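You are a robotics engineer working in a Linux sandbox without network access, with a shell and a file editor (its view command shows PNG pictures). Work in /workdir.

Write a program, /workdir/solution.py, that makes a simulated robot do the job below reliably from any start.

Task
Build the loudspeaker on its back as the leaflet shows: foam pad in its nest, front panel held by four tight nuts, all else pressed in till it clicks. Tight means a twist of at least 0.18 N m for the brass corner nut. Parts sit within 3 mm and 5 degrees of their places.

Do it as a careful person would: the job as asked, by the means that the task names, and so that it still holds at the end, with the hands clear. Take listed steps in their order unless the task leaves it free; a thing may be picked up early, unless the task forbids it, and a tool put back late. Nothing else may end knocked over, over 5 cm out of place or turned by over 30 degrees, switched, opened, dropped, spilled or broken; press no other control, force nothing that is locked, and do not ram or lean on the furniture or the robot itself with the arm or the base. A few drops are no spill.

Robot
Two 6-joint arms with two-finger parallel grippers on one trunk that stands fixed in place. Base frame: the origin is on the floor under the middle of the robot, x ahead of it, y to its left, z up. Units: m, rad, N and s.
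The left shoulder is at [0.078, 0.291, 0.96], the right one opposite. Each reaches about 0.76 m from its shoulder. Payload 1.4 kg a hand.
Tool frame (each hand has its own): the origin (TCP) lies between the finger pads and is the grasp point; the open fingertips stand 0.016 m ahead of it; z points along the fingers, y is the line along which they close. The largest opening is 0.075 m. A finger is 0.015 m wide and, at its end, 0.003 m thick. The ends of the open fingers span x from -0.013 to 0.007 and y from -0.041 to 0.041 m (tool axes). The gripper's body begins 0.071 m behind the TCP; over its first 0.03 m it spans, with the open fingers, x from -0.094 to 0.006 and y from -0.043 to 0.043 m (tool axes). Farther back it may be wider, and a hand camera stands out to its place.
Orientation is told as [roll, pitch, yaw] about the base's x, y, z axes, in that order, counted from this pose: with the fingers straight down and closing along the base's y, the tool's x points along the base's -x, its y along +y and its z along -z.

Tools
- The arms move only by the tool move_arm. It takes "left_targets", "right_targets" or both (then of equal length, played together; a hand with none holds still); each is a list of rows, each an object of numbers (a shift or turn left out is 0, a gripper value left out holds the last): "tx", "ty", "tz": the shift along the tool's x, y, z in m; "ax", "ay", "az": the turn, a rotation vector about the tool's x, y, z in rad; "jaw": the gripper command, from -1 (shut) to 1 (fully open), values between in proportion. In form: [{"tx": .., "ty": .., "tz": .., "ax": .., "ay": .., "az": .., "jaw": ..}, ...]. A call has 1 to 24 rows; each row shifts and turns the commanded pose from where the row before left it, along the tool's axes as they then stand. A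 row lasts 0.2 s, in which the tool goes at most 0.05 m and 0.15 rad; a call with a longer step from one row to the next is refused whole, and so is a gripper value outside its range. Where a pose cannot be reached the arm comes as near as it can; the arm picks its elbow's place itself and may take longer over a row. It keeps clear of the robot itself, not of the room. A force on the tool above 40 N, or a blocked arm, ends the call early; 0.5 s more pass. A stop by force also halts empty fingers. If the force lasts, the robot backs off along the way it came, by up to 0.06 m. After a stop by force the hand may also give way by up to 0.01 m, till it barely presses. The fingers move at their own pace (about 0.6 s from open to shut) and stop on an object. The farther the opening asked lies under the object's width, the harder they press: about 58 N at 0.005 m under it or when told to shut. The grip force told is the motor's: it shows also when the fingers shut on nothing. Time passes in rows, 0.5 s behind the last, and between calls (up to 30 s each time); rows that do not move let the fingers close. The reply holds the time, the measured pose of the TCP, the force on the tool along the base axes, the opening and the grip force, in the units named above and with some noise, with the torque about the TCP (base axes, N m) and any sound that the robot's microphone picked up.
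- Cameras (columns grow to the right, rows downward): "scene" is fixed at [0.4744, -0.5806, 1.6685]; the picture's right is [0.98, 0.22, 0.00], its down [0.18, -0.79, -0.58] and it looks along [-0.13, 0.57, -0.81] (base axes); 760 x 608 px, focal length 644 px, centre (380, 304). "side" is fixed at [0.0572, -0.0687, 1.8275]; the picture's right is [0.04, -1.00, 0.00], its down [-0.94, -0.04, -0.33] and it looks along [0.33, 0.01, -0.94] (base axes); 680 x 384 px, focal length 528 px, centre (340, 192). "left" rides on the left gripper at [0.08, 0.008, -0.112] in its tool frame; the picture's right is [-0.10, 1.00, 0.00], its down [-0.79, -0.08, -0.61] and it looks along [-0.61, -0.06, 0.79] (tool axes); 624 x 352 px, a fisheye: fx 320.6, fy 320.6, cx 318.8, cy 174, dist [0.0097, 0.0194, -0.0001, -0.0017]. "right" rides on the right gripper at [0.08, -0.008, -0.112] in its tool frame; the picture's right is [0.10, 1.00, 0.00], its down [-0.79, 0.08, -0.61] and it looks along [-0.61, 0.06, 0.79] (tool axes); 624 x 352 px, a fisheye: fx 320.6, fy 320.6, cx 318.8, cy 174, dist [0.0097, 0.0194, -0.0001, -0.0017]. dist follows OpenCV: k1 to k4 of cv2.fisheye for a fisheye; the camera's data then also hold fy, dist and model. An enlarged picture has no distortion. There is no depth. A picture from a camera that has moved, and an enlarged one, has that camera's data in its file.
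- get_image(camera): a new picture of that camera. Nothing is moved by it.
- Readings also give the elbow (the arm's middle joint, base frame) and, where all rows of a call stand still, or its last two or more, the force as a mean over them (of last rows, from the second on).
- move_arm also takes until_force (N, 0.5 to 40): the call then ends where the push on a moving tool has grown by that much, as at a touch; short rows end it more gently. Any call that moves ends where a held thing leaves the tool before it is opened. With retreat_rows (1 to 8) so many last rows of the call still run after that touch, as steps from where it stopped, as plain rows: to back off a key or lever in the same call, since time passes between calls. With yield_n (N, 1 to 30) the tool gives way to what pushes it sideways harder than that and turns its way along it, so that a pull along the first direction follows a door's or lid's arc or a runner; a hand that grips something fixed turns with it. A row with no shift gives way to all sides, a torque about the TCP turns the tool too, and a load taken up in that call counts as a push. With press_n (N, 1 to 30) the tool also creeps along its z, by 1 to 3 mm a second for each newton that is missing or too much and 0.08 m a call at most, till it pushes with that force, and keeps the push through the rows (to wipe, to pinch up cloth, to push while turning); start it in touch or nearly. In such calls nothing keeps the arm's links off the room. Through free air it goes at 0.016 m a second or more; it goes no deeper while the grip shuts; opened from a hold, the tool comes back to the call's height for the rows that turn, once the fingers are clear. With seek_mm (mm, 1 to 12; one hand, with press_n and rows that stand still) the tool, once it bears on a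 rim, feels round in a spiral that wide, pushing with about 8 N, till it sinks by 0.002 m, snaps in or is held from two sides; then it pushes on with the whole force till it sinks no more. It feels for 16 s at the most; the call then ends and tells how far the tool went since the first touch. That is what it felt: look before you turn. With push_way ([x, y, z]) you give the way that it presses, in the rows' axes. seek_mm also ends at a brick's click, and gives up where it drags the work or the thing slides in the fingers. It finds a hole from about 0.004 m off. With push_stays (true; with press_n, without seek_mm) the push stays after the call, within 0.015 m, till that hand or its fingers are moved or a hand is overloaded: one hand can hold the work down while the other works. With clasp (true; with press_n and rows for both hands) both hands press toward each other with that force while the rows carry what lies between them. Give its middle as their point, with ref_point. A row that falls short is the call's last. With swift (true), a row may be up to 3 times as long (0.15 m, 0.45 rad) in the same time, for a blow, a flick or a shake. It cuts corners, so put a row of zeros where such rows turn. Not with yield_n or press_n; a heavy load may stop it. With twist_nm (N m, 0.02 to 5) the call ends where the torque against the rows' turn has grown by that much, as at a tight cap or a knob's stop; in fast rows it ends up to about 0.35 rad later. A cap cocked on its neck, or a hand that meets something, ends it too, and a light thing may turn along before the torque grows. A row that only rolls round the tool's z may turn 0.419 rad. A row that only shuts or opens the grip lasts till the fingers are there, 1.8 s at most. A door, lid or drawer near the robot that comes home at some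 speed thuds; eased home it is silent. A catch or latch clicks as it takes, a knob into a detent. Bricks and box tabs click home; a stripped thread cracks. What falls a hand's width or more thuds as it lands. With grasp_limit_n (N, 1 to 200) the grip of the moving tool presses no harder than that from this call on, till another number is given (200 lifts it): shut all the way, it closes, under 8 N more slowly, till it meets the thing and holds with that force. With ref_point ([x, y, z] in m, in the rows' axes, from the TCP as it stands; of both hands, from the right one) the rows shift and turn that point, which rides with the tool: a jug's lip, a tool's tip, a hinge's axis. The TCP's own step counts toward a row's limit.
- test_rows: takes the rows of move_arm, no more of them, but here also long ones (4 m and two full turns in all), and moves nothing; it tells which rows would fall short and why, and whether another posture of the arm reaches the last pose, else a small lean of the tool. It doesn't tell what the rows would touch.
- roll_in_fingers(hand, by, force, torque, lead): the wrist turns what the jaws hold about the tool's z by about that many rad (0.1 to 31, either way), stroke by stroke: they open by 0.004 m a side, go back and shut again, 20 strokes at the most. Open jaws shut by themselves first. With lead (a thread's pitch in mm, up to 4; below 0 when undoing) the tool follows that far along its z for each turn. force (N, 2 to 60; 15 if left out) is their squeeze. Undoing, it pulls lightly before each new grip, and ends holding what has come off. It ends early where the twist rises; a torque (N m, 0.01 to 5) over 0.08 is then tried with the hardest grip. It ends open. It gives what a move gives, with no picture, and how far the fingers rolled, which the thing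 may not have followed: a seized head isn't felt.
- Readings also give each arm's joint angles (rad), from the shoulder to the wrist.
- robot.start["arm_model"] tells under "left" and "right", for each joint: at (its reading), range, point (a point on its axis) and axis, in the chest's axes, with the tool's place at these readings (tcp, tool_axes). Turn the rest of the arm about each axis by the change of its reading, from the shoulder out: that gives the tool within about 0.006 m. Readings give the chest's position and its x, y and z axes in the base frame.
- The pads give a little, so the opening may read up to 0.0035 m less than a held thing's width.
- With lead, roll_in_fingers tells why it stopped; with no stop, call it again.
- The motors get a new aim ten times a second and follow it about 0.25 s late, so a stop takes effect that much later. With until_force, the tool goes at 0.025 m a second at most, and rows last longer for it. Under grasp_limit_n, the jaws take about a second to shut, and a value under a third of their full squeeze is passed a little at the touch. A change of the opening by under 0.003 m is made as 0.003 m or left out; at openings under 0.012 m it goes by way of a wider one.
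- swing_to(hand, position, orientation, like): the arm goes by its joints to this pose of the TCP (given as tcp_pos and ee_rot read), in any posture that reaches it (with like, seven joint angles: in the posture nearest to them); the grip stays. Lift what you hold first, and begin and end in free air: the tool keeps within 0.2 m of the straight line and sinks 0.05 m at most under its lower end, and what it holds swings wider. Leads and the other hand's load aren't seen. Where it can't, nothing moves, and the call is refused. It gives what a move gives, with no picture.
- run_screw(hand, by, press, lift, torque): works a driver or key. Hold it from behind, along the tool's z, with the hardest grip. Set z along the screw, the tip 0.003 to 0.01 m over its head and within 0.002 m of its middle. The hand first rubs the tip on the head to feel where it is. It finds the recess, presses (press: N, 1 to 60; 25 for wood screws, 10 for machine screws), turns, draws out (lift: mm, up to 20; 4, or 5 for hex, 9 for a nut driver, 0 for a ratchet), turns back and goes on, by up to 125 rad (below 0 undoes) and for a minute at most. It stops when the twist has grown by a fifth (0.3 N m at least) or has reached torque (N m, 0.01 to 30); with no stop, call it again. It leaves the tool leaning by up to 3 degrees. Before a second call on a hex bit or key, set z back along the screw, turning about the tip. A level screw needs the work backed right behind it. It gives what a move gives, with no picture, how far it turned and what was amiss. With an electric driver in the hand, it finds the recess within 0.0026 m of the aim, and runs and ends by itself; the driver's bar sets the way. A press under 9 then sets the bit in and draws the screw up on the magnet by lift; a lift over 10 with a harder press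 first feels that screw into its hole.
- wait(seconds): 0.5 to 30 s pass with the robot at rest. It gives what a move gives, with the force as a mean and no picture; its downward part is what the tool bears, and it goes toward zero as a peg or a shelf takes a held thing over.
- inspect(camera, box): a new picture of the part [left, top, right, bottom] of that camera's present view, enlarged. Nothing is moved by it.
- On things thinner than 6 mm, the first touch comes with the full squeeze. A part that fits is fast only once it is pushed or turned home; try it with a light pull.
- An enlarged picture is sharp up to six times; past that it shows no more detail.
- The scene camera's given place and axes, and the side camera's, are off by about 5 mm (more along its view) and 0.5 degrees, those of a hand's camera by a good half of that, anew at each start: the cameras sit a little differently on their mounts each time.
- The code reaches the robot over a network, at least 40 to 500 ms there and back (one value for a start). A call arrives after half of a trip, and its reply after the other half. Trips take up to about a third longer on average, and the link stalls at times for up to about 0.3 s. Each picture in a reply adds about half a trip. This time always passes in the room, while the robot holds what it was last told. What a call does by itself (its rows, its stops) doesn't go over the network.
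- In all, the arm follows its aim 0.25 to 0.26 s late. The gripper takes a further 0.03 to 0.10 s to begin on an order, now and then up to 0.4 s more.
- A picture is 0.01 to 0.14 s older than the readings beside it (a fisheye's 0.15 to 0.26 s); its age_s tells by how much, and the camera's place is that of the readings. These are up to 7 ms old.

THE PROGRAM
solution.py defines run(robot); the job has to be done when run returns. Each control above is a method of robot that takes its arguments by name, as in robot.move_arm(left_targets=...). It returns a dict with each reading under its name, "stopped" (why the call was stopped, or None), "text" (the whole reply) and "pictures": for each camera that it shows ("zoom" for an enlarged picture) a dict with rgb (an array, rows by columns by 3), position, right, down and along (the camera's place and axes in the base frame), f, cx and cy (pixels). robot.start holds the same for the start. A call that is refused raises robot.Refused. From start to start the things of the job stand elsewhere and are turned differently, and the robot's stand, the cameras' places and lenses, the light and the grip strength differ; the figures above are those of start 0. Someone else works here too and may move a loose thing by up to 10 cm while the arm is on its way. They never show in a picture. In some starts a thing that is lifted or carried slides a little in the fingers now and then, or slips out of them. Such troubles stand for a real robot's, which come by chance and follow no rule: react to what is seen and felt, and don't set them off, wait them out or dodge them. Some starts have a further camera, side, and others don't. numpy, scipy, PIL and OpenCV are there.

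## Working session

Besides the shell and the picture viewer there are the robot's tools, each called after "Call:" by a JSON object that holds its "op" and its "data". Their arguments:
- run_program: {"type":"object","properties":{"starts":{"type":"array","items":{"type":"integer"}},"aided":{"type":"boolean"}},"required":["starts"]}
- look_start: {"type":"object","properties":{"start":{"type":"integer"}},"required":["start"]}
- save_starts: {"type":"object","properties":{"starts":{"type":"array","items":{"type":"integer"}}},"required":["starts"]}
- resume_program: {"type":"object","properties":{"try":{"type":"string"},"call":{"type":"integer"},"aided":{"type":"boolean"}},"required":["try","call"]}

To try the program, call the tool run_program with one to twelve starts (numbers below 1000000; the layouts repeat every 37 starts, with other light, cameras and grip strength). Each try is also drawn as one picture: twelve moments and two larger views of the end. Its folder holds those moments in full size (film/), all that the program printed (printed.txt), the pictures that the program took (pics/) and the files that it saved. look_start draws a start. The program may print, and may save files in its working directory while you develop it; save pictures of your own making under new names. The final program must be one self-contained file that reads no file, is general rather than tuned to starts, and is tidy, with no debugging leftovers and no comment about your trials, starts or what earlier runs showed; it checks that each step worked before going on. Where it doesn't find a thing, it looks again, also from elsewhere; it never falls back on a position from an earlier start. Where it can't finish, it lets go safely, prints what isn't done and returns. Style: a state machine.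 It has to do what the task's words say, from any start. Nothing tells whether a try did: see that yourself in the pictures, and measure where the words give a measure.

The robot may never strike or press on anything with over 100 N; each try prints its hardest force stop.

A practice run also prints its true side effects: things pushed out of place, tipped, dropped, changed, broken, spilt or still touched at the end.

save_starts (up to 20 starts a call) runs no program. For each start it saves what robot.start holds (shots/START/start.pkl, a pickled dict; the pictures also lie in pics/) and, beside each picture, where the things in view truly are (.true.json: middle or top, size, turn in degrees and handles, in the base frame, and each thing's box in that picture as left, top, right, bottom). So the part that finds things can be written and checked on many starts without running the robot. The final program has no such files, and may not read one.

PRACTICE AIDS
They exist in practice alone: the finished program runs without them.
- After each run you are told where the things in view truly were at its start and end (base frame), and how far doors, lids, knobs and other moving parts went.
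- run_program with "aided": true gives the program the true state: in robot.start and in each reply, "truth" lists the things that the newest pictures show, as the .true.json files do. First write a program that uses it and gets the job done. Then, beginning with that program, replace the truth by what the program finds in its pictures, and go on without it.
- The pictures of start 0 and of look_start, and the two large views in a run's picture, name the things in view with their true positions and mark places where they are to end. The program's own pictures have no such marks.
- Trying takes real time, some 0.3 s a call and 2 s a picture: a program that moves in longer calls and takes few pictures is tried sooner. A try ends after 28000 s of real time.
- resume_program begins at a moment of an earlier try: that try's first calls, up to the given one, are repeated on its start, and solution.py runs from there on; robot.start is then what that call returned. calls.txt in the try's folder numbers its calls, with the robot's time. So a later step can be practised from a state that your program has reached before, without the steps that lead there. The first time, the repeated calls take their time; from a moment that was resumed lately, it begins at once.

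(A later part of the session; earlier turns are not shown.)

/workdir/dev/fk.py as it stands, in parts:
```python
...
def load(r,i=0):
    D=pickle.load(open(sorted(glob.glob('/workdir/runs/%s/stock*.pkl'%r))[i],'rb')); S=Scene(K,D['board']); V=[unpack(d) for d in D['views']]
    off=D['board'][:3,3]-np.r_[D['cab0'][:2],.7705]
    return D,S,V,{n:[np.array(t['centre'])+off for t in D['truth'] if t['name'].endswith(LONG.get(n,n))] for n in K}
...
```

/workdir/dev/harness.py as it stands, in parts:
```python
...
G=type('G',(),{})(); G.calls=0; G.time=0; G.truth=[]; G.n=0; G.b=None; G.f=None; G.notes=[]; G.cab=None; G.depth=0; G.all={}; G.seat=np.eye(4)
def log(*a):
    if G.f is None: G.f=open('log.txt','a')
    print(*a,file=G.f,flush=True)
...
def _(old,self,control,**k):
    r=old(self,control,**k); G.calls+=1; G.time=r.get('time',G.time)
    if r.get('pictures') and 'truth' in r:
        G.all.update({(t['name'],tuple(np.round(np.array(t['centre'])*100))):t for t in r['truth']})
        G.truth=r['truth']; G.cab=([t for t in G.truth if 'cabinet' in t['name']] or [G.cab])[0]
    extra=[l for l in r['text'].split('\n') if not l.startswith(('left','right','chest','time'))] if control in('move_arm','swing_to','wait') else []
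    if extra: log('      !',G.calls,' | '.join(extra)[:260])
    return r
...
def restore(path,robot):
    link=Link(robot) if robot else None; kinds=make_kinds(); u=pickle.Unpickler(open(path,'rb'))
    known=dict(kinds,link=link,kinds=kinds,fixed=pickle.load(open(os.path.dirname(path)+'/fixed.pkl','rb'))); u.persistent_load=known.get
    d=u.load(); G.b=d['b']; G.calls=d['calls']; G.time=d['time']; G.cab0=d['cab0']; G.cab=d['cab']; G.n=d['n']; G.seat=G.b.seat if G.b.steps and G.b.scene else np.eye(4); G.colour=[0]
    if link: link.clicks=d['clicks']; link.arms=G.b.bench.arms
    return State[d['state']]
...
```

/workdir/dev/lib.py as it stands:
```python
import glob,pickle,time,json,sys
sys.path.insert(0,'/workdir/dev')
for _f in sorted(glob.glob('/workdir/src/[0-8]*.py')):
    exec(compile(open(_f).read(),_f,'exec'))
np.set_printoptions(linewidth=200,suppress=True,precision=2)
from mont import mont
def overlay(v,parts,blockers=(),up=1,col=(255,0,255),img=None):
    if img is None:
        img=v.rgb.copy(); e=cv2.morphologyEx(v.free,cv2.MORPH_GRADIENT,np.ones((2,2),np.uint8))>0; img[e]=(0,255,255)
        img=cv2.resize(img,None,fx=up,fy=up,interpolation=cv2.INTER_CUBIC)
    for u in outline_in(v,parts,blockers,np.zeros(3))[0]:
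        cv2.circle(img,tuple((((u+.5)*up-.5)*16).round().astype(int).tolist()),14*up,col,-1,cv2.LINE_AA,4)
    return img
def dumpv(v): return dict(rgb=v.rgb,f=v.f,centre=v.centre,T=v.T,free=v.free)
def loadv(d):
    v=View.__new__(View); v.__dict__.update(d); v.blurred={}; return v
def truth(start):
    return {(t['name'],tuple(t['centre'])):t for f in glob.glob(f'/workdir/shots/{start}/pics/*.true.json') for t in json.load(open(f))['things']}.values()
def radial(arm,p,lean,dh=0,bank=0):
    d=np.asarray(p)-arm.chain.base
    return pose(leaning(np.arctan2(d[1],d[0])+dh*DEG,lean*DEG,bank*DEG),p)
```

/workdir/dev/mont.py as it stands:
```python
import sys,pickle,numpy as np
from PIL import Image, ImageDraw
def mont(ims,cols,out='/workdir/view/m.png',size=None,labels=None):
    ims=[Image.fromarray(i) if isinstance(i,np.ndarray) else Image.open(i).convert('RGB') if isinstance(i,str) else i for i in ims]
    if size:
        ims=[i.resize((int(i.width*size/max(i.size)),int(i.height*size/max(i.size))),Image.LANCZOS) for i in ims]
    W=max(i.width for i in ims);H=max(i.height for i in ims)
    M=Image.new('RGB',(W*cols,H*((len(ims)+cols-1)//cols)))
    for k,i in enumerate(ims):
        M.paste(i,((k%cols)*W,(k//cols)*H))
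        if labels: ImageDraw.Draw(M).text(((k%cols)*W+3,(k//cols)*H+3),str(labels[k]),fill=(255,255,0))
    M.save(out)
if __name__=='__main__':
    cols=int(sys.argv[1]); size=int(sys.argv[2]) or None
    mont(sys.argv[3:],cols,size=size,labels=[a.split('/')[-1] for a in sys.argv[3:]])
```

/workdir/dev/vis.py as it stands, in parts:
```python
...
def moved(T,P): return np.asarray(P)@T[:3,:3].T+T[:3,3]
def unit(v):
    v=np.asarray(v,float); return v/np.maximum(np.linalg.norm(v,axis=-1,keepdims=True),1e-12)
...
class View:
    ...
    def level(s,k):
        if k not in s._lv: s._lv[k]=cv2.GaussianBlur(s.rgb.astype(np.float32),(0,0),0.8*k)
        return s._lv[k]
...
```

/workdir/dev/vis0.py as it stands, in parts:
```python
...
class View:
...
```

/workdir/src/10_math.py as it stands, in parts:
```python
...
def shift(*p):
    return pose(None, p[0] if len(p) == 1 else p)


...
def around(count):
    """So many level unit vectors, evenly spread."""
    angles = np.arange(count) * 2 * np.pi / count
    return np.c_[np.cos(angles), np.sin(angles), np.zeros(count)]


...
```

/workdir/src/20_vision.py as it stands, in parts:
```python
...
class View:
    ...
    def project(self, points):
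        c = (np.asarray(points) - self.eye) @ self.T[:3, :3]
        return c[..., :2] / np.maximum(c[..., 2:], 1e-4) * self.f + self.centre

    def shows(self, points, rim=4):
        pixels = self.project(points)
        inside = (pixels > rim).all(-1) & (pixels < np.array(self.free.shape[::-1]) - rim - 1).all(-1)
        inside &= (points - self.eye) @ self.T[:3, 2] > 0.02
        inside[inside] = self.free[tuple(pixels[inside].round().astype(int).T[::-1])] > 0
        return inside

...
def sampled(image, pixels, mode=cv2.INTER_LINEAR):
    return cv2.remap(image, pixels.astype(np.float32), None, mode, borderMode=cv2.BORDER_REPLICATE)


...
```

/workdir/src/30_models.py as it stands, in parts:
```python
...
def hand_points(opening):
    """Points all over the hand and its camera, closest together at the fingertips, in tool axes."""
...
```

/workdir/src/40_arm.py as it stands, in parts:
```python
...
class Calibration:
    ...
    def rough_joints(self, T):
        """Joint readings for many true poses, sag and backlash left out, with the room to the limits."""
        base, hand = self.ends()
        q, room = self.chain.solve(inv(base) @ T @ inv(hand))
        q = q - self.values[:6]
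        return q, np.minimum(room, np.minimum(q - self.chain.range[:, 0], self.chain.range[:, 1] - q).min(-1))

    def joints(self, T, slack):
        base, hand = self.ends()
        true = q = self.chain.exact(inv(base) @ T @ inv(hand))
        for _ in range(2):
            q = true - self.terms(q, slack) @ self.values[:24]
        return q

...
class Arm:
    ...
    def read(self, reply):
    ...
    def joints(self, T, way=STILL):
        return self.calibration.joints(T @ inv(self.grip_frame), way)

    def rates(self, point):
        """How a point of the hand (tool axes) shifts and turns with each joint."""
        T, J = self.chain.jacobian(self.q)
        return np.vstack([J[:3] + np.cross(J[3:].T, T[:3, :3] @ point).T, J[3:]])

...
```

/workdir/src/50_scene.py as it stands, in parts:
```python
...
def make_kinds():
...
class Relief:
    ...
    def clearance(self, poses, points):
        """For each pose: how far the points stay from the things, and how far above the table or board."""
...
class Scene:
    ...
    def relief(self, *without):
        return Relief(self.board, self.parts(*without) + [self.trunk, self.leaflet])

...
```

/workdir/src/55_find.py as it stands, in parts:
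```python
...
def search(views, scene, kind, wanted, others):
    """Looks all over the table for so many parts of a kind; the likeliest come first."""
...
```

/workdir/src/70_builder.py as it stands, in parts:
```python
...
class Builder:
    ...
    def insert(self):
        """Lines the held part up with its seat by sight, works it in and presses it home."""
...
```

```bash
cd /workdir; sed -i "s/if extra: log/extra=[l for l in extra if not l.startswith('stops so far')]\n    if extra: log/" dev/harness.py; sed -n '/^INSERT capacitor c192/,$p' runs/041_start16/log.txt | grep -v "silver\|cabinet\|stock\|stops so far: .$\|rub" | cut -c1-150 | sed -n 5,40p; python3 dev/mont.py 4 380 runs/041_start16/my0{17,20,21,26,27,28,29,30}_*.jpg
```

```text
   lower [1.0 0.0 4.6]
   in [-3.8 -2.9 0.9]
   in [-2.2 -2.0 1.2]
   push 4 [-2.1 -1.3 0.1] [1.5 0.2 6.4]
   push 9 [-2.4 -0.7 -1.4] [ 0.7  0.4 12.9]
   push 15 [-3.7 1.6 -3.5] [ 0.2  0.7 16.6]
   push 21 [-6.7 3.6 -7.5] [ 0.4  0.6 22.7]
   push 27 [-8.0 5.8 -12.2] [ 0.2 -1.2 26.7]
   push 32 [-8.4 6.3 -13.8] [-0.7 -0.9 32.8]
   jaw 38 -> 38.4
CHECK capacitor c224 t346 u64 r904
   see capacitor l -150/-10/1 0.76 moved [11.6 13.2 -2.0] 3.2deg tilt 1 err [-19.7 9.3 -7.1] y3 t90 at [33.0 -11.0 22.5] #27
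PRESS capacitor c228 t352 u64 r913
   see capacitor l -40/20/0 0.13 moved [0.0 0.0 0.0] 0.0deg tilt 1 err [-19.7 9.3 -7.1] y3 t90 at [33.0 -11.0 22.5] #28
   trim -40/20/1 [-0.4 -1.1 5.2] -> [0.5 -0.3 2.8] 3 calls
   push 4 [-9.1 3.2 18.1] [0.  1.1 0.6]
CHECK capacitor c239 t370 u64 r930
   see capacitor r 151/-10/-0 0.86 moved [1.5 -0.3 -4.5] 3.8deg tilt 4 err [-21.3 9.6 -2.6] y3 t90 at [33.0 -11.0 22.5] #30
PRESS capacitor c247 t385 u65 r946
   see capacitor l -0/20/-0 0.16 moved [0.0 0.0 0.0] 0.0deg tilt 4 err [-21.3 9.6 -2.6] y3 t90 at [33.0 -11.0 22.5] #31
   trim -0/20/1 [-0.3 -1.0 5.5] -> [1.1 -0.8 4.5] 3 calls
   push 4 [-7.8 5.8 11.8] [-1.2  0.7  0.7]
CHECK capacitor c261 t413 u65 r972
   see capacitor r 151/-10/-0 0.87 moved [-0.3 0.0 -0.2] 0.4deg tilt 5 err [-21.0 9.5 -2.5] y3 t90 at [33.0 -11.0 22.5] #33
PRESS capacitor c268 t427 u65 r987
   see capacitor l -0/20/-0 0.15 moved [0.0 0.0 0.0] 0.0deg tilt 5 err [-21.0 9.5 -2.5] y3 t90 at [33.0 -11.0 22.5] #34
   trim -0/21/1 [0.1 -2.3 5.8] -> [0.8 0.0 1.2] 2 calls
   push 4 [-8.4 3.0 14.0] [ 0.2  0.2 -0.6]
CHECK capacitor c281 t453 u66 r1010
   see capacitor r 150/-10/-0 0.89 moved [-0.0 0.2 -0.3] 0.4deg tilt 5 err [-21.0 9.4 -2.2] y3 t90 at [33.0 -11.0 22.5] #36
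PLAN capacitor c288 t468 u66 r1024
   plan capacitor left 3.9 final -60/26/-3 -75/30/0 G [-3.9 0.0 30.7] open [38.0 38.0]
PICK capacitor c288 t468 u66 r1025
   see capacitor l -60/26/-3 0.14 moved [0.0 0.0 0.0] 0.0deg tilt 5 err [-21.0 9.4 -2.2] y3 t90 #37
LOOK capacitor c294 t483 u67 r1039
   see capacitor r 150/-10/-0 0.89 moved [0.3 -0.0 -0.0] 0.1deg tilt 5 err [-21.3 9.4 -2.2] y3 t90 #38
```

View /workdir/view/m.png

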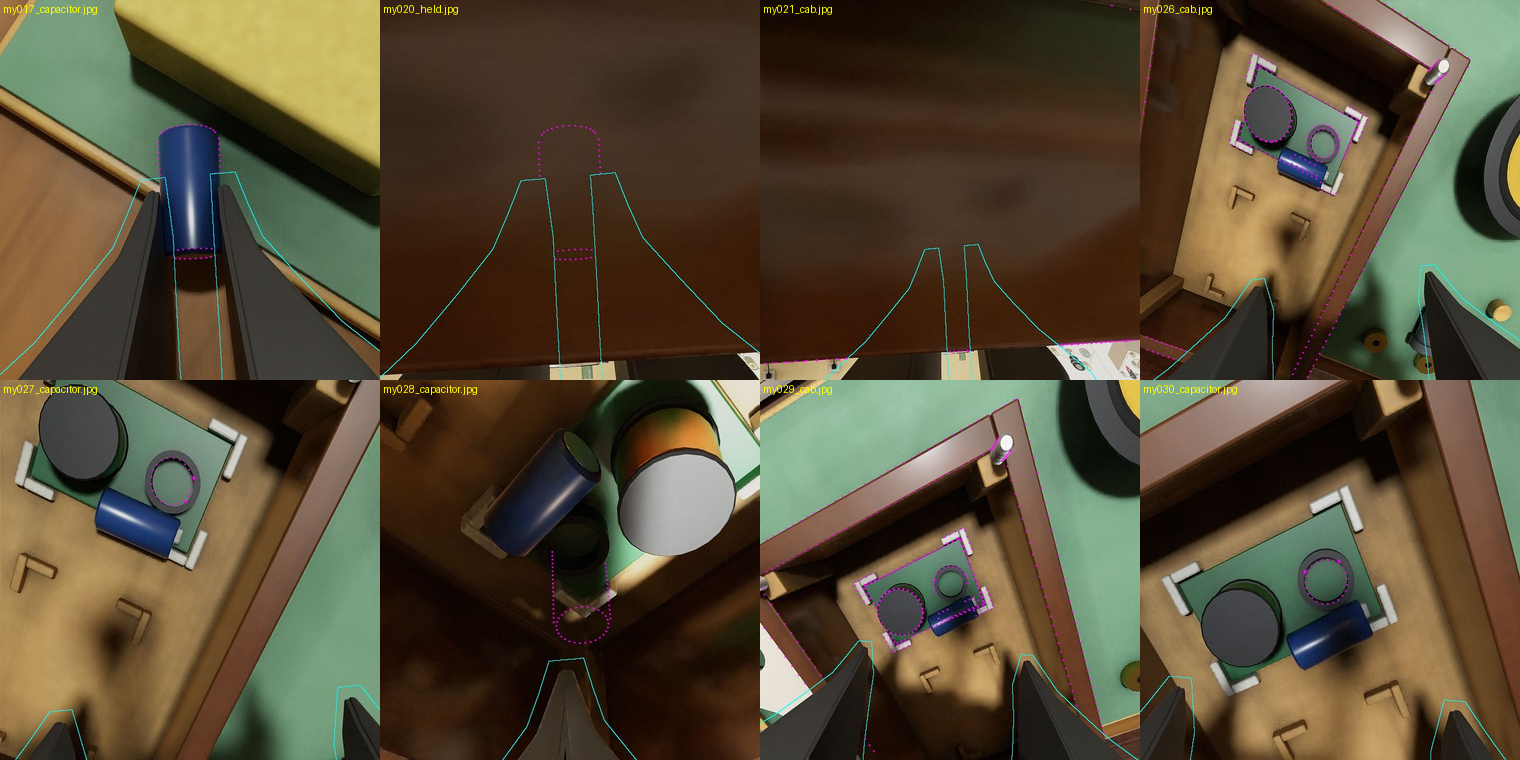

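```bash
cd /workdir; export OMP_NUM_THREADS=1 OPENBLAS_NUM_THREADS=1; cat > /tmp/d2.py <<'E'
import sys; sys.path.insert(0,'/workdir/dev')
import os; os.chdir('/tmp')
from harness import *
restore('/workdir/runs/041_start14/ck0055.pkl',None); b=G.b; S=b.scene; t=b.thing; k=t.kind; arm=b.bench.arms[0]
rel=S.relief(); poses=t.T@k.grasps.G
print(t.middle,S.trunk[1][:3,3],t.T[:3,2])
room=np.minimum(*(arm.calibration.rough_joints(shift(0,0,u)@poses)[1] for u in(0,PICK_LIFT)))
clear,above=rel.clearance(poses,hand_points(.039)); skew=np.abs(poses[:,2,1])
c=dict(room=room>.04,clear=clear>.0018,above=above>.0015,skew=skew<.4,down=poses[:,2,2]<-.45)
print({n:v.sum() for n,v in c.items()},len(poses),clear.max())
clear,above=S.relief(t).clearance(poses,hand_points(.039)); print(((clear>.0018)&c['room']&c['skew']).sum())
E
python3 /tmp/d2.py; for s in 0 1 3 5 10 11 19; do echo "== $s"; grep -B0 -n "TROUBLE\|^SEARCH\|plan failed" runs/041_start$s/log.txt | cut -c1-170; done
```

```text
[0.23 0.41 0.78] [ 0.01 -0.02 -0.01] [-0.    0.36  0.93]
{'room': np.int64(1450), 'clear': np.int64(0), 'above': np.int64(1994), 'skew': np.int64(2229), 'down': np.int64(2163)} 2229 0.00010980221337963947
751
== 0
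207:   TROUBLE Trouble('the panel does not go in')
--
774:   TROUBLE OutOfReach("something is in the hand's way")
--
782:SEARCH tube c995 t1813 u90 r4001
== 1
138:   TROUBLE Trouble('the capacitor does not go in')
== 3
299:   TROUBLE Stopped('stopped in row 9 (right hand): the held thing left the tool; the commanded pose is now the measured one')
--
306:SEARCH nut c431 t786 u78 r1616
--
321:   TROUBLE Stopped('stopped in row 7 (right hand): the held thing left the tool; the commanded pose is now the measured one')
--
325:SEARCH nut c462 t835 u83 r1686
--
334:SEARCH nut c481 t870 u92 r1730
--
450:   plan failed no way to take the nut to its place
--
454:SEARCH nut c680 t1247 u106 r2456
--
564:   plan failed no way to take the nut to its place
--
834:   TROUBLE Stopped('stopped in row 5 (right hand): the held thing left the tool; the commanded pose is now the measured one')
== 5
345:   TROUBLE Trouble('the nut does not go on its stud')
== 10
59:   TROUBLE Stopped('stopped in row 1 (right hand): the held thing left the tool; the commanded pose is now the measured one')
--
74:   TROUBLE Stopped('stopped in row 1 (right hand): the held thing left the tool; the commanded pose is now the measured one')
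== 11
904:   TROUBLE Trouble('the tube does not go in')
== 19
93:   TROUBLE Stopped('stopped in row 20 (left hand): the held thing left the tool; the commanded pose is now the measured one')
--
97:SEARCH capacitor c133 t247 u63 r575
--
187:SEARCH nut c283 t503 u68 r1017
--
730:   TROUBLE Stopped('stopped in row 6 (right hand): the held thing left the tool; the commanded pose is now the measured one')
--
734:SEARCH tweeter c962 t1901 u97 r3781
--
854:   TROUBLE Stopped('stopped in row 7 (right hand): the held thing left the tool; the commanded pose is now the measured one')
--
858:SEARCH ring c1157 t2224 u102 r4328
```

```bash
cd /workdir; cat > dev/sl <<'E'
#!/usr/bin/env python3
"""short log: sl RUN_START from_line to_line"""
import sys,re
L=open('/workdir/runs/%s/log.txt'%sys.argv[1]).read().split('\n')[int(sys.argv[2])-1:int(sys.argv[3])]; out=''
for l in L:
    l=l.strip(); w=l.split(); b=re.findall(r'\[([^\]]*)\]',l)
    if not w or re.search(r'stops so far: \d+$',l) or w[0] in('stock','haul','cal') or w[0].endswith(':'): continue
    m=re.match(r'^([A-Z_]+) (\w*) ?c(\d+) t(\d+)',l)
    if m: out+='\n%s c%s '%(m[1],m[3])
    elif w[0]=='rub': out+='r(%s|%s) '%(b[1],w[-1])
    elif w[0]=='cabinet' and b: out+='cab%s(%s) '%(w[1][1:4],b[0])
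    elif w[0]=='push': out+='p%s(%s) '%(w[1],b[0])
    elif w[0]=='see': out+='see %s%s %s t%s e(%s) %s%s '%(w[2],w[3],w[4][1:],w[w.index('tilt')+1],b[1] if len(b)>1 else '',' '.join(x for x in w if re.match(r't\d',x)),w[-1])
    elif w[0]=='held': out+='held%s e(%s) %s%s '%(w[1][1:],b[1] if len(b)>1 else '',w[-2],w[-1])
    elif w[0]=='!': pass
    else: out+=l[:130]+' '
print(out)
E
chmod +x dev/sl; dev/sl 041_start0 165 232; dev/sl 041_start0 768 795;  dev/sl 041_start1 98 160
```

```text
jaw 0 -> 26.2 see l-1/15/-2 .87 t0 e(-0.7 -2.5 0.8) t0#30 
INSERT c244 held.79 e(-0.5 -2.8 1.0) t0#31 cab.57(1.5 1.4 -0.1) held.82 e(-0.8 -3.5 1.5) t0#33 cab.56(0.0 0.8 0.2) trim -0/15/-3 [1.1 3.7 5.0] -> [0.9 -0.4 6.8] 1 calls lower [0.9 1.5 21.6] r(0.2 -0.9 20.1|-0.4) r(-0.1 1.1 18.6|-0.4) r(-0.9 0.4 18.8|-1.1) r(-1.8 -0.6 17.4|3.2) r(-1.7 -0.6 17.5|0.3) r(-0.5 -0.8 17.2|0.7) r(-0.3 -0.8 17.0|-0.4) r(-3.1 -1.9 13.3|0.0) in [-3.1 -1.9 13.3] r(0.2 0.9 7.0|6.1) r(0.6 0.2 7.5|5.3) r(0.8 -0.1 7.6|5.2) r(-2.1 -0.2 6.5|5.5) r(-0.9 -0.7 7.1|3.8) r(-0.7 -0.5 7.2|3.6) r(-0.6 -0.7 6.9|3.8) r(-0.9 -0.9 7.3|4.8) r(-0.7 -0.5 7.2|3.4) r(-1.9 -0.3 6.6|3.8) r(-0.6 -0.7 7.1|3.4) r(-0.9 0.3 6.6|3.1) r(0.2 -1.0 7.6|5.0) r(-0.7 -0.4 7.3|3.0) r(-1.0 -0.4 6.9|3.9) r(0.6 -0.2 7.4|5.5) r(-0.5 -1.5 7.5|2.8) r(-2.3 -1.1 6.9|2.9) r(-0.6 -1.2 7.3|1.0) r(-1.4 1.0 6.0|3.3) r(0.4 0.5 7.6|2.9) r(-0.3 -0.6 7.7|0.6) r(-1.8 0.0 7.1|2.0) r(-0.4 -1.0 7.6|2.4) TROUBLE Trouble('the panel does not go in') 
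RECOVER c287 
INSERT c290 held.80 e(0.6 -0.6 0.9) t0#35 cab.57(-1.7 -2.3 0.3) held.83 e(0.7 -0.9 1.2) t0#37 cab.60(-0.1 -0.2 0.3) trim -0/15/-2 [0.3 1.6 5.1] -> [1.1 -1.1 7.0] 2 calls lower [0.7 -0.4 22.0] r(-0.5 0.8 21.4|0.5) r(-0.6 1.1 21.2|1.2) r(0.2 -0.9 21.9|-0.4) r(-0.9 0.6 19.2|2.4) r(-0.8 -1.2 19.6|0.2) r(1.0 0.9 18.9|0.8) r(-0.6 0.5 16.5|-1.1) in [-0.6 0.5 16.5] in [-0.7 1.1 1.5] p3(0.8 2.5 1.0) jaw 49 -> 49.0 
CHECK c312 see l75/-10/-0 .86 t0 e(-0.6 0.1 -0.2) t0#39 
LOOK c315 see r-75/-10/-0 .69 t0 e(1.1 -2.3 0.5) t0#40 
PLAN c319 
see r-90/-10/0 .57 t86 e(1.5 -1.4 0.7) t86#186 
PLAN c985 plan tube right 5.0 final 89/-36/-1 46/50/0 G [-7.9 0.0 43.2] open [52.0 52.0] 
PICK c985 see r89/-36/-1 .64 t87 e(-0.0 0.1 0.7) t86#187 TROUBLE OutOfReach("something is in the hand's way") 
RECOVER c991 jaw 64 -> 63.7 
SEARCH c995 
LOOK c1009 see r-90/-10/-0 .65 t87 e(1.6 0.1 1.0) t86#188 
PLAN c1012 plan tube left 5.4 final -91/52/1 -134/-35/0 G [3.6 0.0 46.1] open [52.0 52.0] 
PICK c1012 see l-91/52/1 .72 t86 e(2.9 -0.3 2.4) t86#189 trim -91/51/1 [2.4 -1.6 4.5] -> [-0.5 -0.1 1.1] 2 calls jaw 0 -> 27.2 see l-91/51/1 .76 t86 e(3.3 -0.9 1.7) t86#190 
INSERT c1025 held.85 e(-0.3 -0.5 2.1) t1#191 cab.59(-1.0 -0.4 -0.3) 

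PLAN c156 plan capacitor left 3.8 final 0/30/0 -76/30/0 G [-3.9 0.0 30.7] open [38.0 38.0] 
PICK c156 silver 0.57 see l0/30/0 .70 t1 e(-2.4 -0.8 2.0) t0#19 trim 0/28/-0 [1.9 0.6 1.1] -> [0.1 0.4 1.2] 1 calls jaw 0 -> 14.7 silver 0.00 see l0/28/-0 .61 t2 e(-3.4 -2.0 1.7) t0#20 
INSERT c166 held.78 e(-1.2 2.9 2.5) t2#21 cab.65(-2.8 1.1 0.1) held.00 e(-1.4 2.0 1.3) t2#23 cab.81(0.9 0.2 1.1) trim -76/31/1 [-3.1 -0.7 -0.9] -> [2.6 -1.1 8.2] 6 calls lower [2.4 -1.1 12.5] r(-8.8 5.3 8.6|-0.3) r(-0.9 2.2 10.2|0.6) r(-2.8 0.6 8.3|0.8) r(-1.0 5.6 3.4|2.5) r(-0.6 -1.6 5.4|1.0) r(3.0 2.4 4.4|0.8) r(-1.7 1.6 3.9|2.8) r(-2.4 0.8 3.2|2.6) r(3.1 4.9 3.8|5.1) r(-3.7 0.3 4.1|2.5) r(3.5 0.8 5.1|1.0) r(0.2 0.3 3.3|4.0) r(-3.0 -0.3 3.7|1.8) r(2.7 0.4 4.1|2.9) r(1.8 -0.4 4.0|4.1) r(-2.5 -1.8 3.6|5.2) r(-0.2 0.8 3.8|6.5) r(-2.4 -0.8 3.8|2.7) r(7.0 -0.8 5.3|0.3) r(0.8 0.7 2.9|6.7) r(-3.3 -2.0 3.7|1.9) r(1.1 1.0 4.0|4.2) r(-1.1 -1.5 3.7|4.7) r(15.2 -5.2 5.5|0.2) TROUBLE Trouble('the capacitor does not go in') 
RECOVER c205 
INSERT c208 held.00 e(-1.7 2.3 0.7) t2#25 cab.75(0.6 -1.1 0.9) held.00 e(-1.5 3.3 1.3) t2#27 cab.79(-0.7 -0.2 0.6) trim -76/31/-0 [-3.8 1.3 1.7] -> [1.3 -0.2 4.2] 6 calls lower [1.6 -0.8 9.1] r(-5.8 3.7 4.9|1.6) r(-2.2 3.0 5.1|1.5) r(-0.8 0.4 5.8|0.1) r(-0.3 1.5 3.4|3.5) r(-2.0 -2.1 4.4|0.5) r(-0.9 0.5 3.7|0.7) r(-0.1 1.5 3.4|0.8) r(-1.6 -2.0 -0.6|2.2) in [-1.6 -2.0 -0.6] r(-2.0 -0.7 3.8|0.3) r(-1.1 0.9 3.6|1.6) r(-0.3 -1.7 4.1|0.4) r(-0.8 1.0 2.6|1.3) 
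```

```bash
cd /workdir; export OMP_NUM_THREADS=1 OPENBLAS_NUM_THREADS=1; cat > dev/ins.py <<'E'
"""insertion stats: ins.py RUN"""
import sys; sys.path.insert(0,'/workdir/dev')
import os,re; os.chdir('/tmp')
from harness import *
rows={}
for d in sorted(glob.glob('/workdir/runs/%s_start*'%sys.argv[1])):
    for m in re.finditer(r'^INSERT (\w+) c(\d+) t(\d+).*\n((?: .*\n)*)(\w+) \w* c\d+ t(\d+)',open(d+'/log.txt').read(),re.M):
        try: restore(d+'/ck%04d.pkl'%int(m[2]),None)
        except Exception as e: continue
        b=G.b; arm=b.move.arm; T=b.move.place.T; arm.q=arm.joints(T); r=arm.rates(inv(b.move.G)[:3,3])[:3]
        s=abs(np.linalg.det(unit(r[:,[1,3,4]].T))); body=m[4]
        rows.setdefault(m[1],[]).append((s,'%s%s L%.0f %.2f:%d%s%s'%(d.split('start')[1],arm.side[0],np.degrees(np.arccos(-T[2,2])),s,body.count('rub')+body.count('peck'),'!'*('TROUBLE' in body),'c'*('snap' in body))))
for k,v in rows.items(): print(k,*[x for _,x in sorted(v)],sep=' | ')
E
python3 dev/ins.py 041
```

```text
crossover | 10r L35 0.81:1c | 7r L30 0.83:1c | 10r L30 0.84:0! | 10r L30 0.84:0! | 10r L30 0.84:10 | 1l L20 0.85:6c | 5l L20 0.86:3c | 19l L25 0.86:4c | 11l L0 0.90:1c | 16l L0 0.90:6c | 3l L20 0.92:3c | 0l L20 0.92:3c
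capacitor | 16l L45 0.65:16! | 16l L45 0.65:8 | 19l L30 0.79:2c | 10l L35 0.79:2c | 1l L30 0.81:13c | 1l L30 0.81:24! | 3l L25 0.83:16c | 0l L25 0.84:19c | 5l L25 0.85:2c | 11l L25 0.87:11c
foam | 11l L20 0.84:1 | 1l L10 0.88:1 | 0l L10 0.89:0 | 3l L5 0.90:0 | 10l L15 0.91:1 | 5l L5 0.91:2 | 19l L10 0.91:1
panel | 1l L15 0.83:4 | 3l L15 0.83:6 | 0l L15 0.85:32! | 0l L15 0.85:7 | 11l L15 0.85:28 | 10l L20 0.85:1 | 19l L15 0.86:6 | 5l L10 0.86:4
nut | 5r L20 0.81:3 | 1r L15 0.83:2 | 11r L35 0.84:1 | 11l L30 0.87:1 | 0l L10 0.88:1 | 3r L30 0.88:0! | 1l L25 0.89:1 | 11l L10 0.89:1 | 3r L10 0.89:1 | 11r L10 0.89:1 | 10r L30 0.89:1 | 3l L10 0.89:1 | 5r L10 0.90:1 | 0r L25 0.90:1 | 10r L10 0.90:1 | 3r L5 0.90:1 | 5l L10 0.91:14! | 5l L10 0.91:6 | 0l L10 0.91:3 | 0r L5 0.92:1 | 1r L0 0.93:3 | 19r L0 0.94:1 | 5r L0 0.94:1 | 1r L0 0.94:1 | 10r L0 0.94:3 | 19r L0 0.95:2 | 19r L0 0.95:1 | 3r L0 0.95:1 | 10r L0 0.96:1 | 19r L15 0.97:1
tube | 0r L50 0.53:1 | 3r L45 0.60:2 | 5r L45 0.61:2 | 19r L50 0.62:0 | 1r L45 0.71:1 | 0l L35 0.72:2 | 1r L45 0.72:14 | 11r L45 0.72:9 | 10r L45 0.73:13 | 19r L40 0.76:1 | 11r L35 0.83:12 | 11r L35 0.83:32! | 5r L30 0.85:8 | 3r L10 0.90:4 | 10r L0 0.95:1
tweeter | 5r L25 0.79:4c | 1r L20 0.82:4 | 0r L20 0.82:2c | 11r L35 0.83:13c | 10r L5 0.93:0c | 3r Lnan 0.94:2c | 19r Lnan 0.94:1c
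woofer | 11r L35 0.82:4c | 1r L15 0.86:4c | 5r L10 0.87:4c | 0r L25 0.88:4c | 10r L15 0.88:1c | 3r L0 0.92:4c | 19r L0 0.92:1c
ring | 11r L10 0.87:0 | 0r L5 0.89:0 | 5r L0 0.89:1 | 3r L0 0.90:0! | 1r L0 0.90:0 | 19r L0 0.91:0 | 10r Lnan 0.92:0 | 19r L0 0.92:0/workdir/dev/ins.py:12: RuntimeWarning: invalid value encountered in arccos
  rows.setdefault(m[1],[]).append((s,'%s%s L%.0f %.2f:%d%s%s'%(d.split('start')[1],arm.side[0],np.degrees(np.arccos(-T[2,2])),s,body.count('rub')+body.count('peck'),'!'*('TROUBLE' in body),'c'*('snap' in body))))
```

```bash
cd /workdir; export OMP_NUM_THREADS=1; for s in 19 10 5 3 0 11; do n=$(grep -n "^INSERT capacitor" runs/041_start$s/log.txt | tail -1 | cut -d: -f1); m=$(grep -n "^CHECK capacitor" runs/041_start$s/log.txt | tail -1| cut -d: -f1); dev/sl 041_start$s $n $((m-2)); done; python3 dev/mont.py 4 380 runs/041_start1/my02[1-4]_*.jpg
cat > /tmp/d3.py <<'E'
import sys; sys.path.insert(0,'/workdir/dev')
import os; os.chdir('/tmp')
from harness import *
for s in(0,1,3,5,10,11,19):
  f=sorted(glob.glob('/workdir/runs/041_start%d/ck*'%s))
  for p in(f[10],f[-1]):
    restore(p,None); print(s,p[-8:-4],*[(np.r_[a.sag,a.play_width]*1000).round().astype(int) for a in G.b.bench.arms])
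E
python3 /tmp/d3.py
```

```text
INSERT c159 held.82 e(1.4 1.4 2.1) t3#19 cab.65(-0.6 -0.8 -0.2) held.89 e(1.4 1.9 2.6) t1#21 cab.69(0.7 -1.6 -0.4) trim -75/30/-0 [-1.4 2.5 6.3] -> [0.6 -0.6 4.0] 4 calls lower [-0.0 -1.3 6.8] r(-0.8 2.3 4.1|1.1) r(-3.2 -1.4 0.4|2.2) in [-3.2 -1.4 0.4] in [0.1 0.7 -0.0] p4(-2.8 -0.8 -0.7) p9(-4.9 0.1 -2.5) p15(-7.6 0.8 -5.2) 

INSERT c302 held.67 e(-1.5 -0.8 0.9) t5#44 cab.63(2.7 1.7 -0.3) held.76 e(-1.8 -1.5 1.8) t3#46 cab.72(-0.2 -0.2 -0.5) trim -59/37/3 [-0.8 -0.1 8.1] -> [-0.3 1.2 4.0] 6 calls lower [-1.4 2.1 6.0] r(-1.1 2.2 6.0|1.3) r(-2.3 -0.6 1.4|1.6) in [-2.3 -0.6 1.4] in [-0.1 1.1 1.0] p4(-2.1 0.1 -0.1) p9(-3.1 1.1 -1.6) p15(-5.0 2.4 -4.8) 

INSERT c178 held.73 e(-0.3 1.2 2.7) t5#24 cab.62(1.1 0.5 -0.3) held.80 e(0.7 2.9 2.8) t3#26 cab.70(-0.1 -2.4 0.0) trim -75/28/-2 [-1.5 1.8 3.7] -> [1.1 -0.9 5.2] 3 calls lower [-0.6 -0.2 5.7] r(0.2 2.3 3.8|1.0) r(-0.9 1.0 1.8|0.5) in [-0.9 1.0 1.8] in [0.4 1.1 1.2] p4(0.0 1.7 -1.1) p9(-0.8 1.8 -3.0) p15(-0.5 2.6 -5.2) 

INSERT c157 held.77 e(0.1 1.6 2.2) t2#20 cab.61(0.9 1.1 0.2) held.74 e(-0.1 0.6 1.0) t1#22 cab.58(0.8 -1.2 0.4) trim -76/26/-0 [-0.8 2.6 6.1] -> [-2.2 1.1 1.2] 6 calls lower [-2.2 0.9 7.3] r(-2.8 1.9 4.9|2.0) r(-1.1 1.9 4.8|2.2) r(0.3 -1.8 4.8|1.3) r(2.4 1.2 3.9|5.6) r(2.8 0.3 4.7|4.2) r(-0.7 -1.0 4.5|4.2) r(-0.3 0.0 4.4|3.5) r(-2.7 -4.2 4.5|3.4) r(-1.5 -3.8 4.6|6.8) r(-1.7 0.9 3.9|6.3) r(4.3 -5.7 5.0|1.0) r(1.5 1.3 3.3|5.1) r(1.7 -0.8 4.8|3.5) r(1.5 0.7 4.5|3.5) r(-1.8 3.3 3.6|1.5) r(-1.0 -0.0 0.3|3.7) in [-1.0 -0.0 0.3] in [-0.6 1.5 0.2] p4(-1.6 0.8 -0.5) p9(-2.2 1.9 -2.4) p15(-3.5 3.5 -5.0) 

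INSERT c152 held.77 e(0.1 0.0 2.9) t2#18 cab.66(1.2 1.4 -0.1) held.73 e(1.2 0.3 2.8) t1#20 cab.62(-0.9 -0.3 -0.2) trim -75/26/-1 [2.8 0.6 7.9] -> [1.8 -3.3 6.1] 6 calls lower [-0.4 -2.9 7.3] r(-1.3 0.3 5.0|3.1) r(-1.7 0.7 4.8|3.1) r(3.9 -2.9 5.9|1.3) r(3.1 -2.6 4.7|4.2) r(3.3 -3.0 4.7|4.2) r(2.8 -2.6 4.7|4.6) r(2.8 -1.9 4.5|5.7) r(2.2 -0.7 3.8|7.3) r(4.5 -0.2 4.4|4.8) r(3.1 -1.9 4.5|5.2) r(2.8 -2.2 4.5|5.0) r(1.7 -1.0 3.5|8.1) r(3.3 -2.0 4.7|5.1) r(4.1 -0.3 4.6|5.6) r(3.7 -0.2 4.4|6.5) r(-2.7 -3.0 3.6|4.0) r(0.8 0.2 3.7|2.4) r(-0.1 -0.4 3.5|2.3) r(1.8 -1.2 1.4|-0.3) in [1.8 -1.2 1.4] in [0.4 -1.3 0.0] p4(0.8 -1.3 -0.7) p9(-0.3 -1.1 -2.5) 

INSERT c210 held.83 e(0.5 0.9 2.2) t3#28 cab.68(-0.8 1.2 0.4) held.71 e(-0.4 1.2 2.4) t2#30 cab.64(0.3 -0.1 0.4) trim -75/23/2 [-0.7 -1.9 4.7] -> [1.9 -0.6 5.5] 6 calls lower [0.5 0.8 6.0] r(-0.8 0.0 4.5|2.7) r(-0.5 1.2 4.5|1.6) r(-1.0 0.1 4.4|2.3) r(0.4 2.3 4.0|6.6) r(0.2 2.1 4.2|6.4) r(2.2 -7.4 4.5|1.1) r(3.3 -6.2 4.4|5.9) r(-1.4 -3.1 2.8|7.3) r(1.4 -3.3 4.0|5.8) r(-0.3 -3.5 3.6|5.0) r(0.8 -0.0 0.5|0.6) in [0.8 -0.0 0.5] in [0.3 -1.7 0.0] p4(-0.8 -2.8 -1.0) p9(-2.3 -2.6 -2.6) p15(-2.6 -1.9 -4.9) 
0 0152 [ 1 -7 -1  1  0  6  5 17 15 14 14 11] [ 2  1 -1 -4 -1  0  4 23 17 15 15 16]
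0 1201 [ 0 -4 -2  2 -1 -1  6 21 15 14 11 11] [ 0 -2  1  0  2 -1  5 28 18 14 17 15]
1 0152 [-1 -2 -4 -2 -2  2  6 21 14 13 16 14] [ 1 -4  2 -4 -1 -1  4 19 15 15 14 16]
1 1267 [-1  1 -4  0 -2 -1  4 21 14 10 12 13] [ -5  19 -34  19   2  -1   9  28  16  12  14  25]
3 0143 [ 2 -5 -8  5  0  1  4 17 17 15 17 15] [ 4 -1 -2  1  0  2  4 19 14 12 13 13]
3 1202 [ 0 -2 -5 -1 -4 -1  4 22 16 13 12 14] [-1 -3  2 -6  0 -3  7 22 16 13 13 11]
5 0139 [ 1 -6 -5  1  0  0  6 21 15 13 15 14] [ 1 -3 -6  5 -1  2  6 16 15 13 17 12]
5 1185 [ 0 -2 -7  3 -2  1  4 23 18 14 13 14] [  2   0 -14   7   0   4   5  22  16  13  18  10]
10 0103 [ 0 -2 -1 -1  0  0  6 21 16 16 15 12] [ 1 -4 -5  0  0 -1  4 23 18 16 17 14]
10 1385 [ 2 -2 -3 -1 -2  1  4 24 15 16 16 12] [-1 -7  2 -4  1 -4  4 26 18 16 18 16]
11 0154 [-2 -6  0 -2 -1 -1  4 24 14 14 13 12] [ 0 -6  1 -4 -4  0  5 22 12 13 18 15]
11 1382 [-2 -1  4 -7 -1 -4  4 20 13 14 13 11] [  0   9 -22   5  -3   1   4  29  19  11  15  12]
19 0128 [ 1 -5 -3  1 -1  1  6 20 15 12 13 15] [ 1 -3  0 -1  0  1  6 18 17 18 13 13]
19 1212 [ 1  0 -3 -2 -2  1  6 24 17 15 12 15] [-1 -4 -2 -1  0 -1  9 19 17 15 14 12]
```

View /workdir/view/m.png

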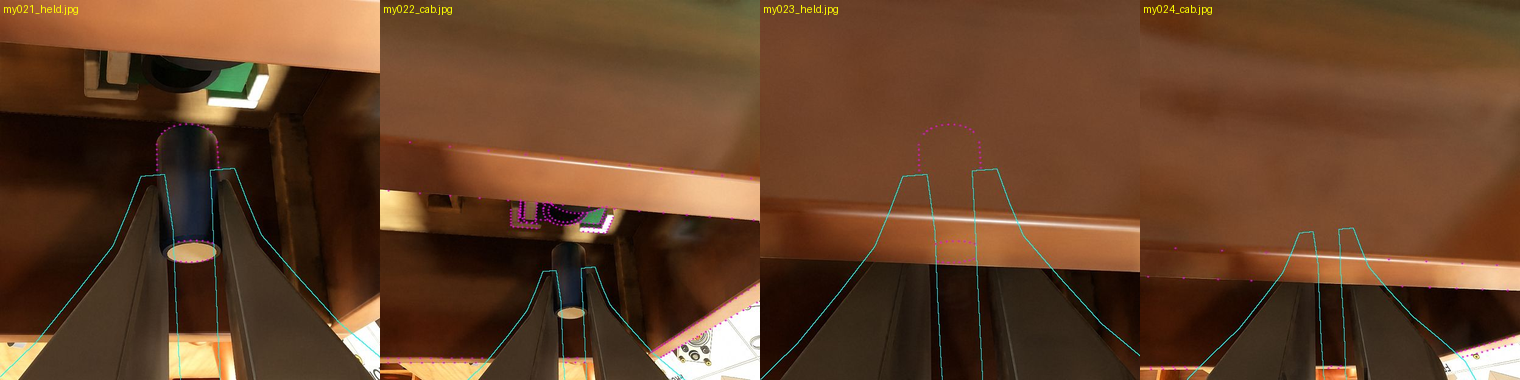

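```bash
cd /workdir; export OMP_NUM_THREADS=1; cat > dev/sv.py <<'E'
from lib import *
import re
K=make_kinds(); ims=[]; lab=[]
def lv(f):
    d=pickle.load(open(f,'rb')); v=View.__new__(View); v.rgb=cv2.imdecode(d['png'],cv2.IMREAD_COLOR); v.free=cv2.imdecode(d['free'],0); v.f=d['f']; v.centre=d['centre']; v.T=d['T']; v.blurred={}; return d,v
if __name__=='__main__':
  for f in sorted(glob.glob('/workdir/runs/*/my*_capacitor.jpg')):
    try: d,v=lv(re.sub(r'my(\d+)_capacitor.jpg',r'v\1.pkl',f))
    except Exception: continue
    T=[T for n,T,s in d['things'] if n=='capacitor']
    if not T or ('041_start16' in f and int(f[-17:-14])>28): continue
    T=T[0]
    for sign,z in((1,32),(-1,0)):
        P=moved(T,(np.vstack([2*around(4),4*around(8)])+z*Z)*MM); fa=sign*T[:3,2]@unit(v.eye-P.mean(0))
        if fa>.3 and v.shows(P).mean()>.9 and abs(T[2,2])<.5:
            c=np.median(sampled(v.level(1),v.project(P)[None])[0],0); u=v.cut(P.mean(0),.016)
            ims.append(cv2.resize(u.rgb,(110,110))); lab.append('%d %.1f %d %d %d'%(len(ims),fa,*c))
  mont(ims,14,out='/workdir/view/m.png',labels=lab); print(len(ims))
E
cd dev; python3 sv.py
```

```text
52
```

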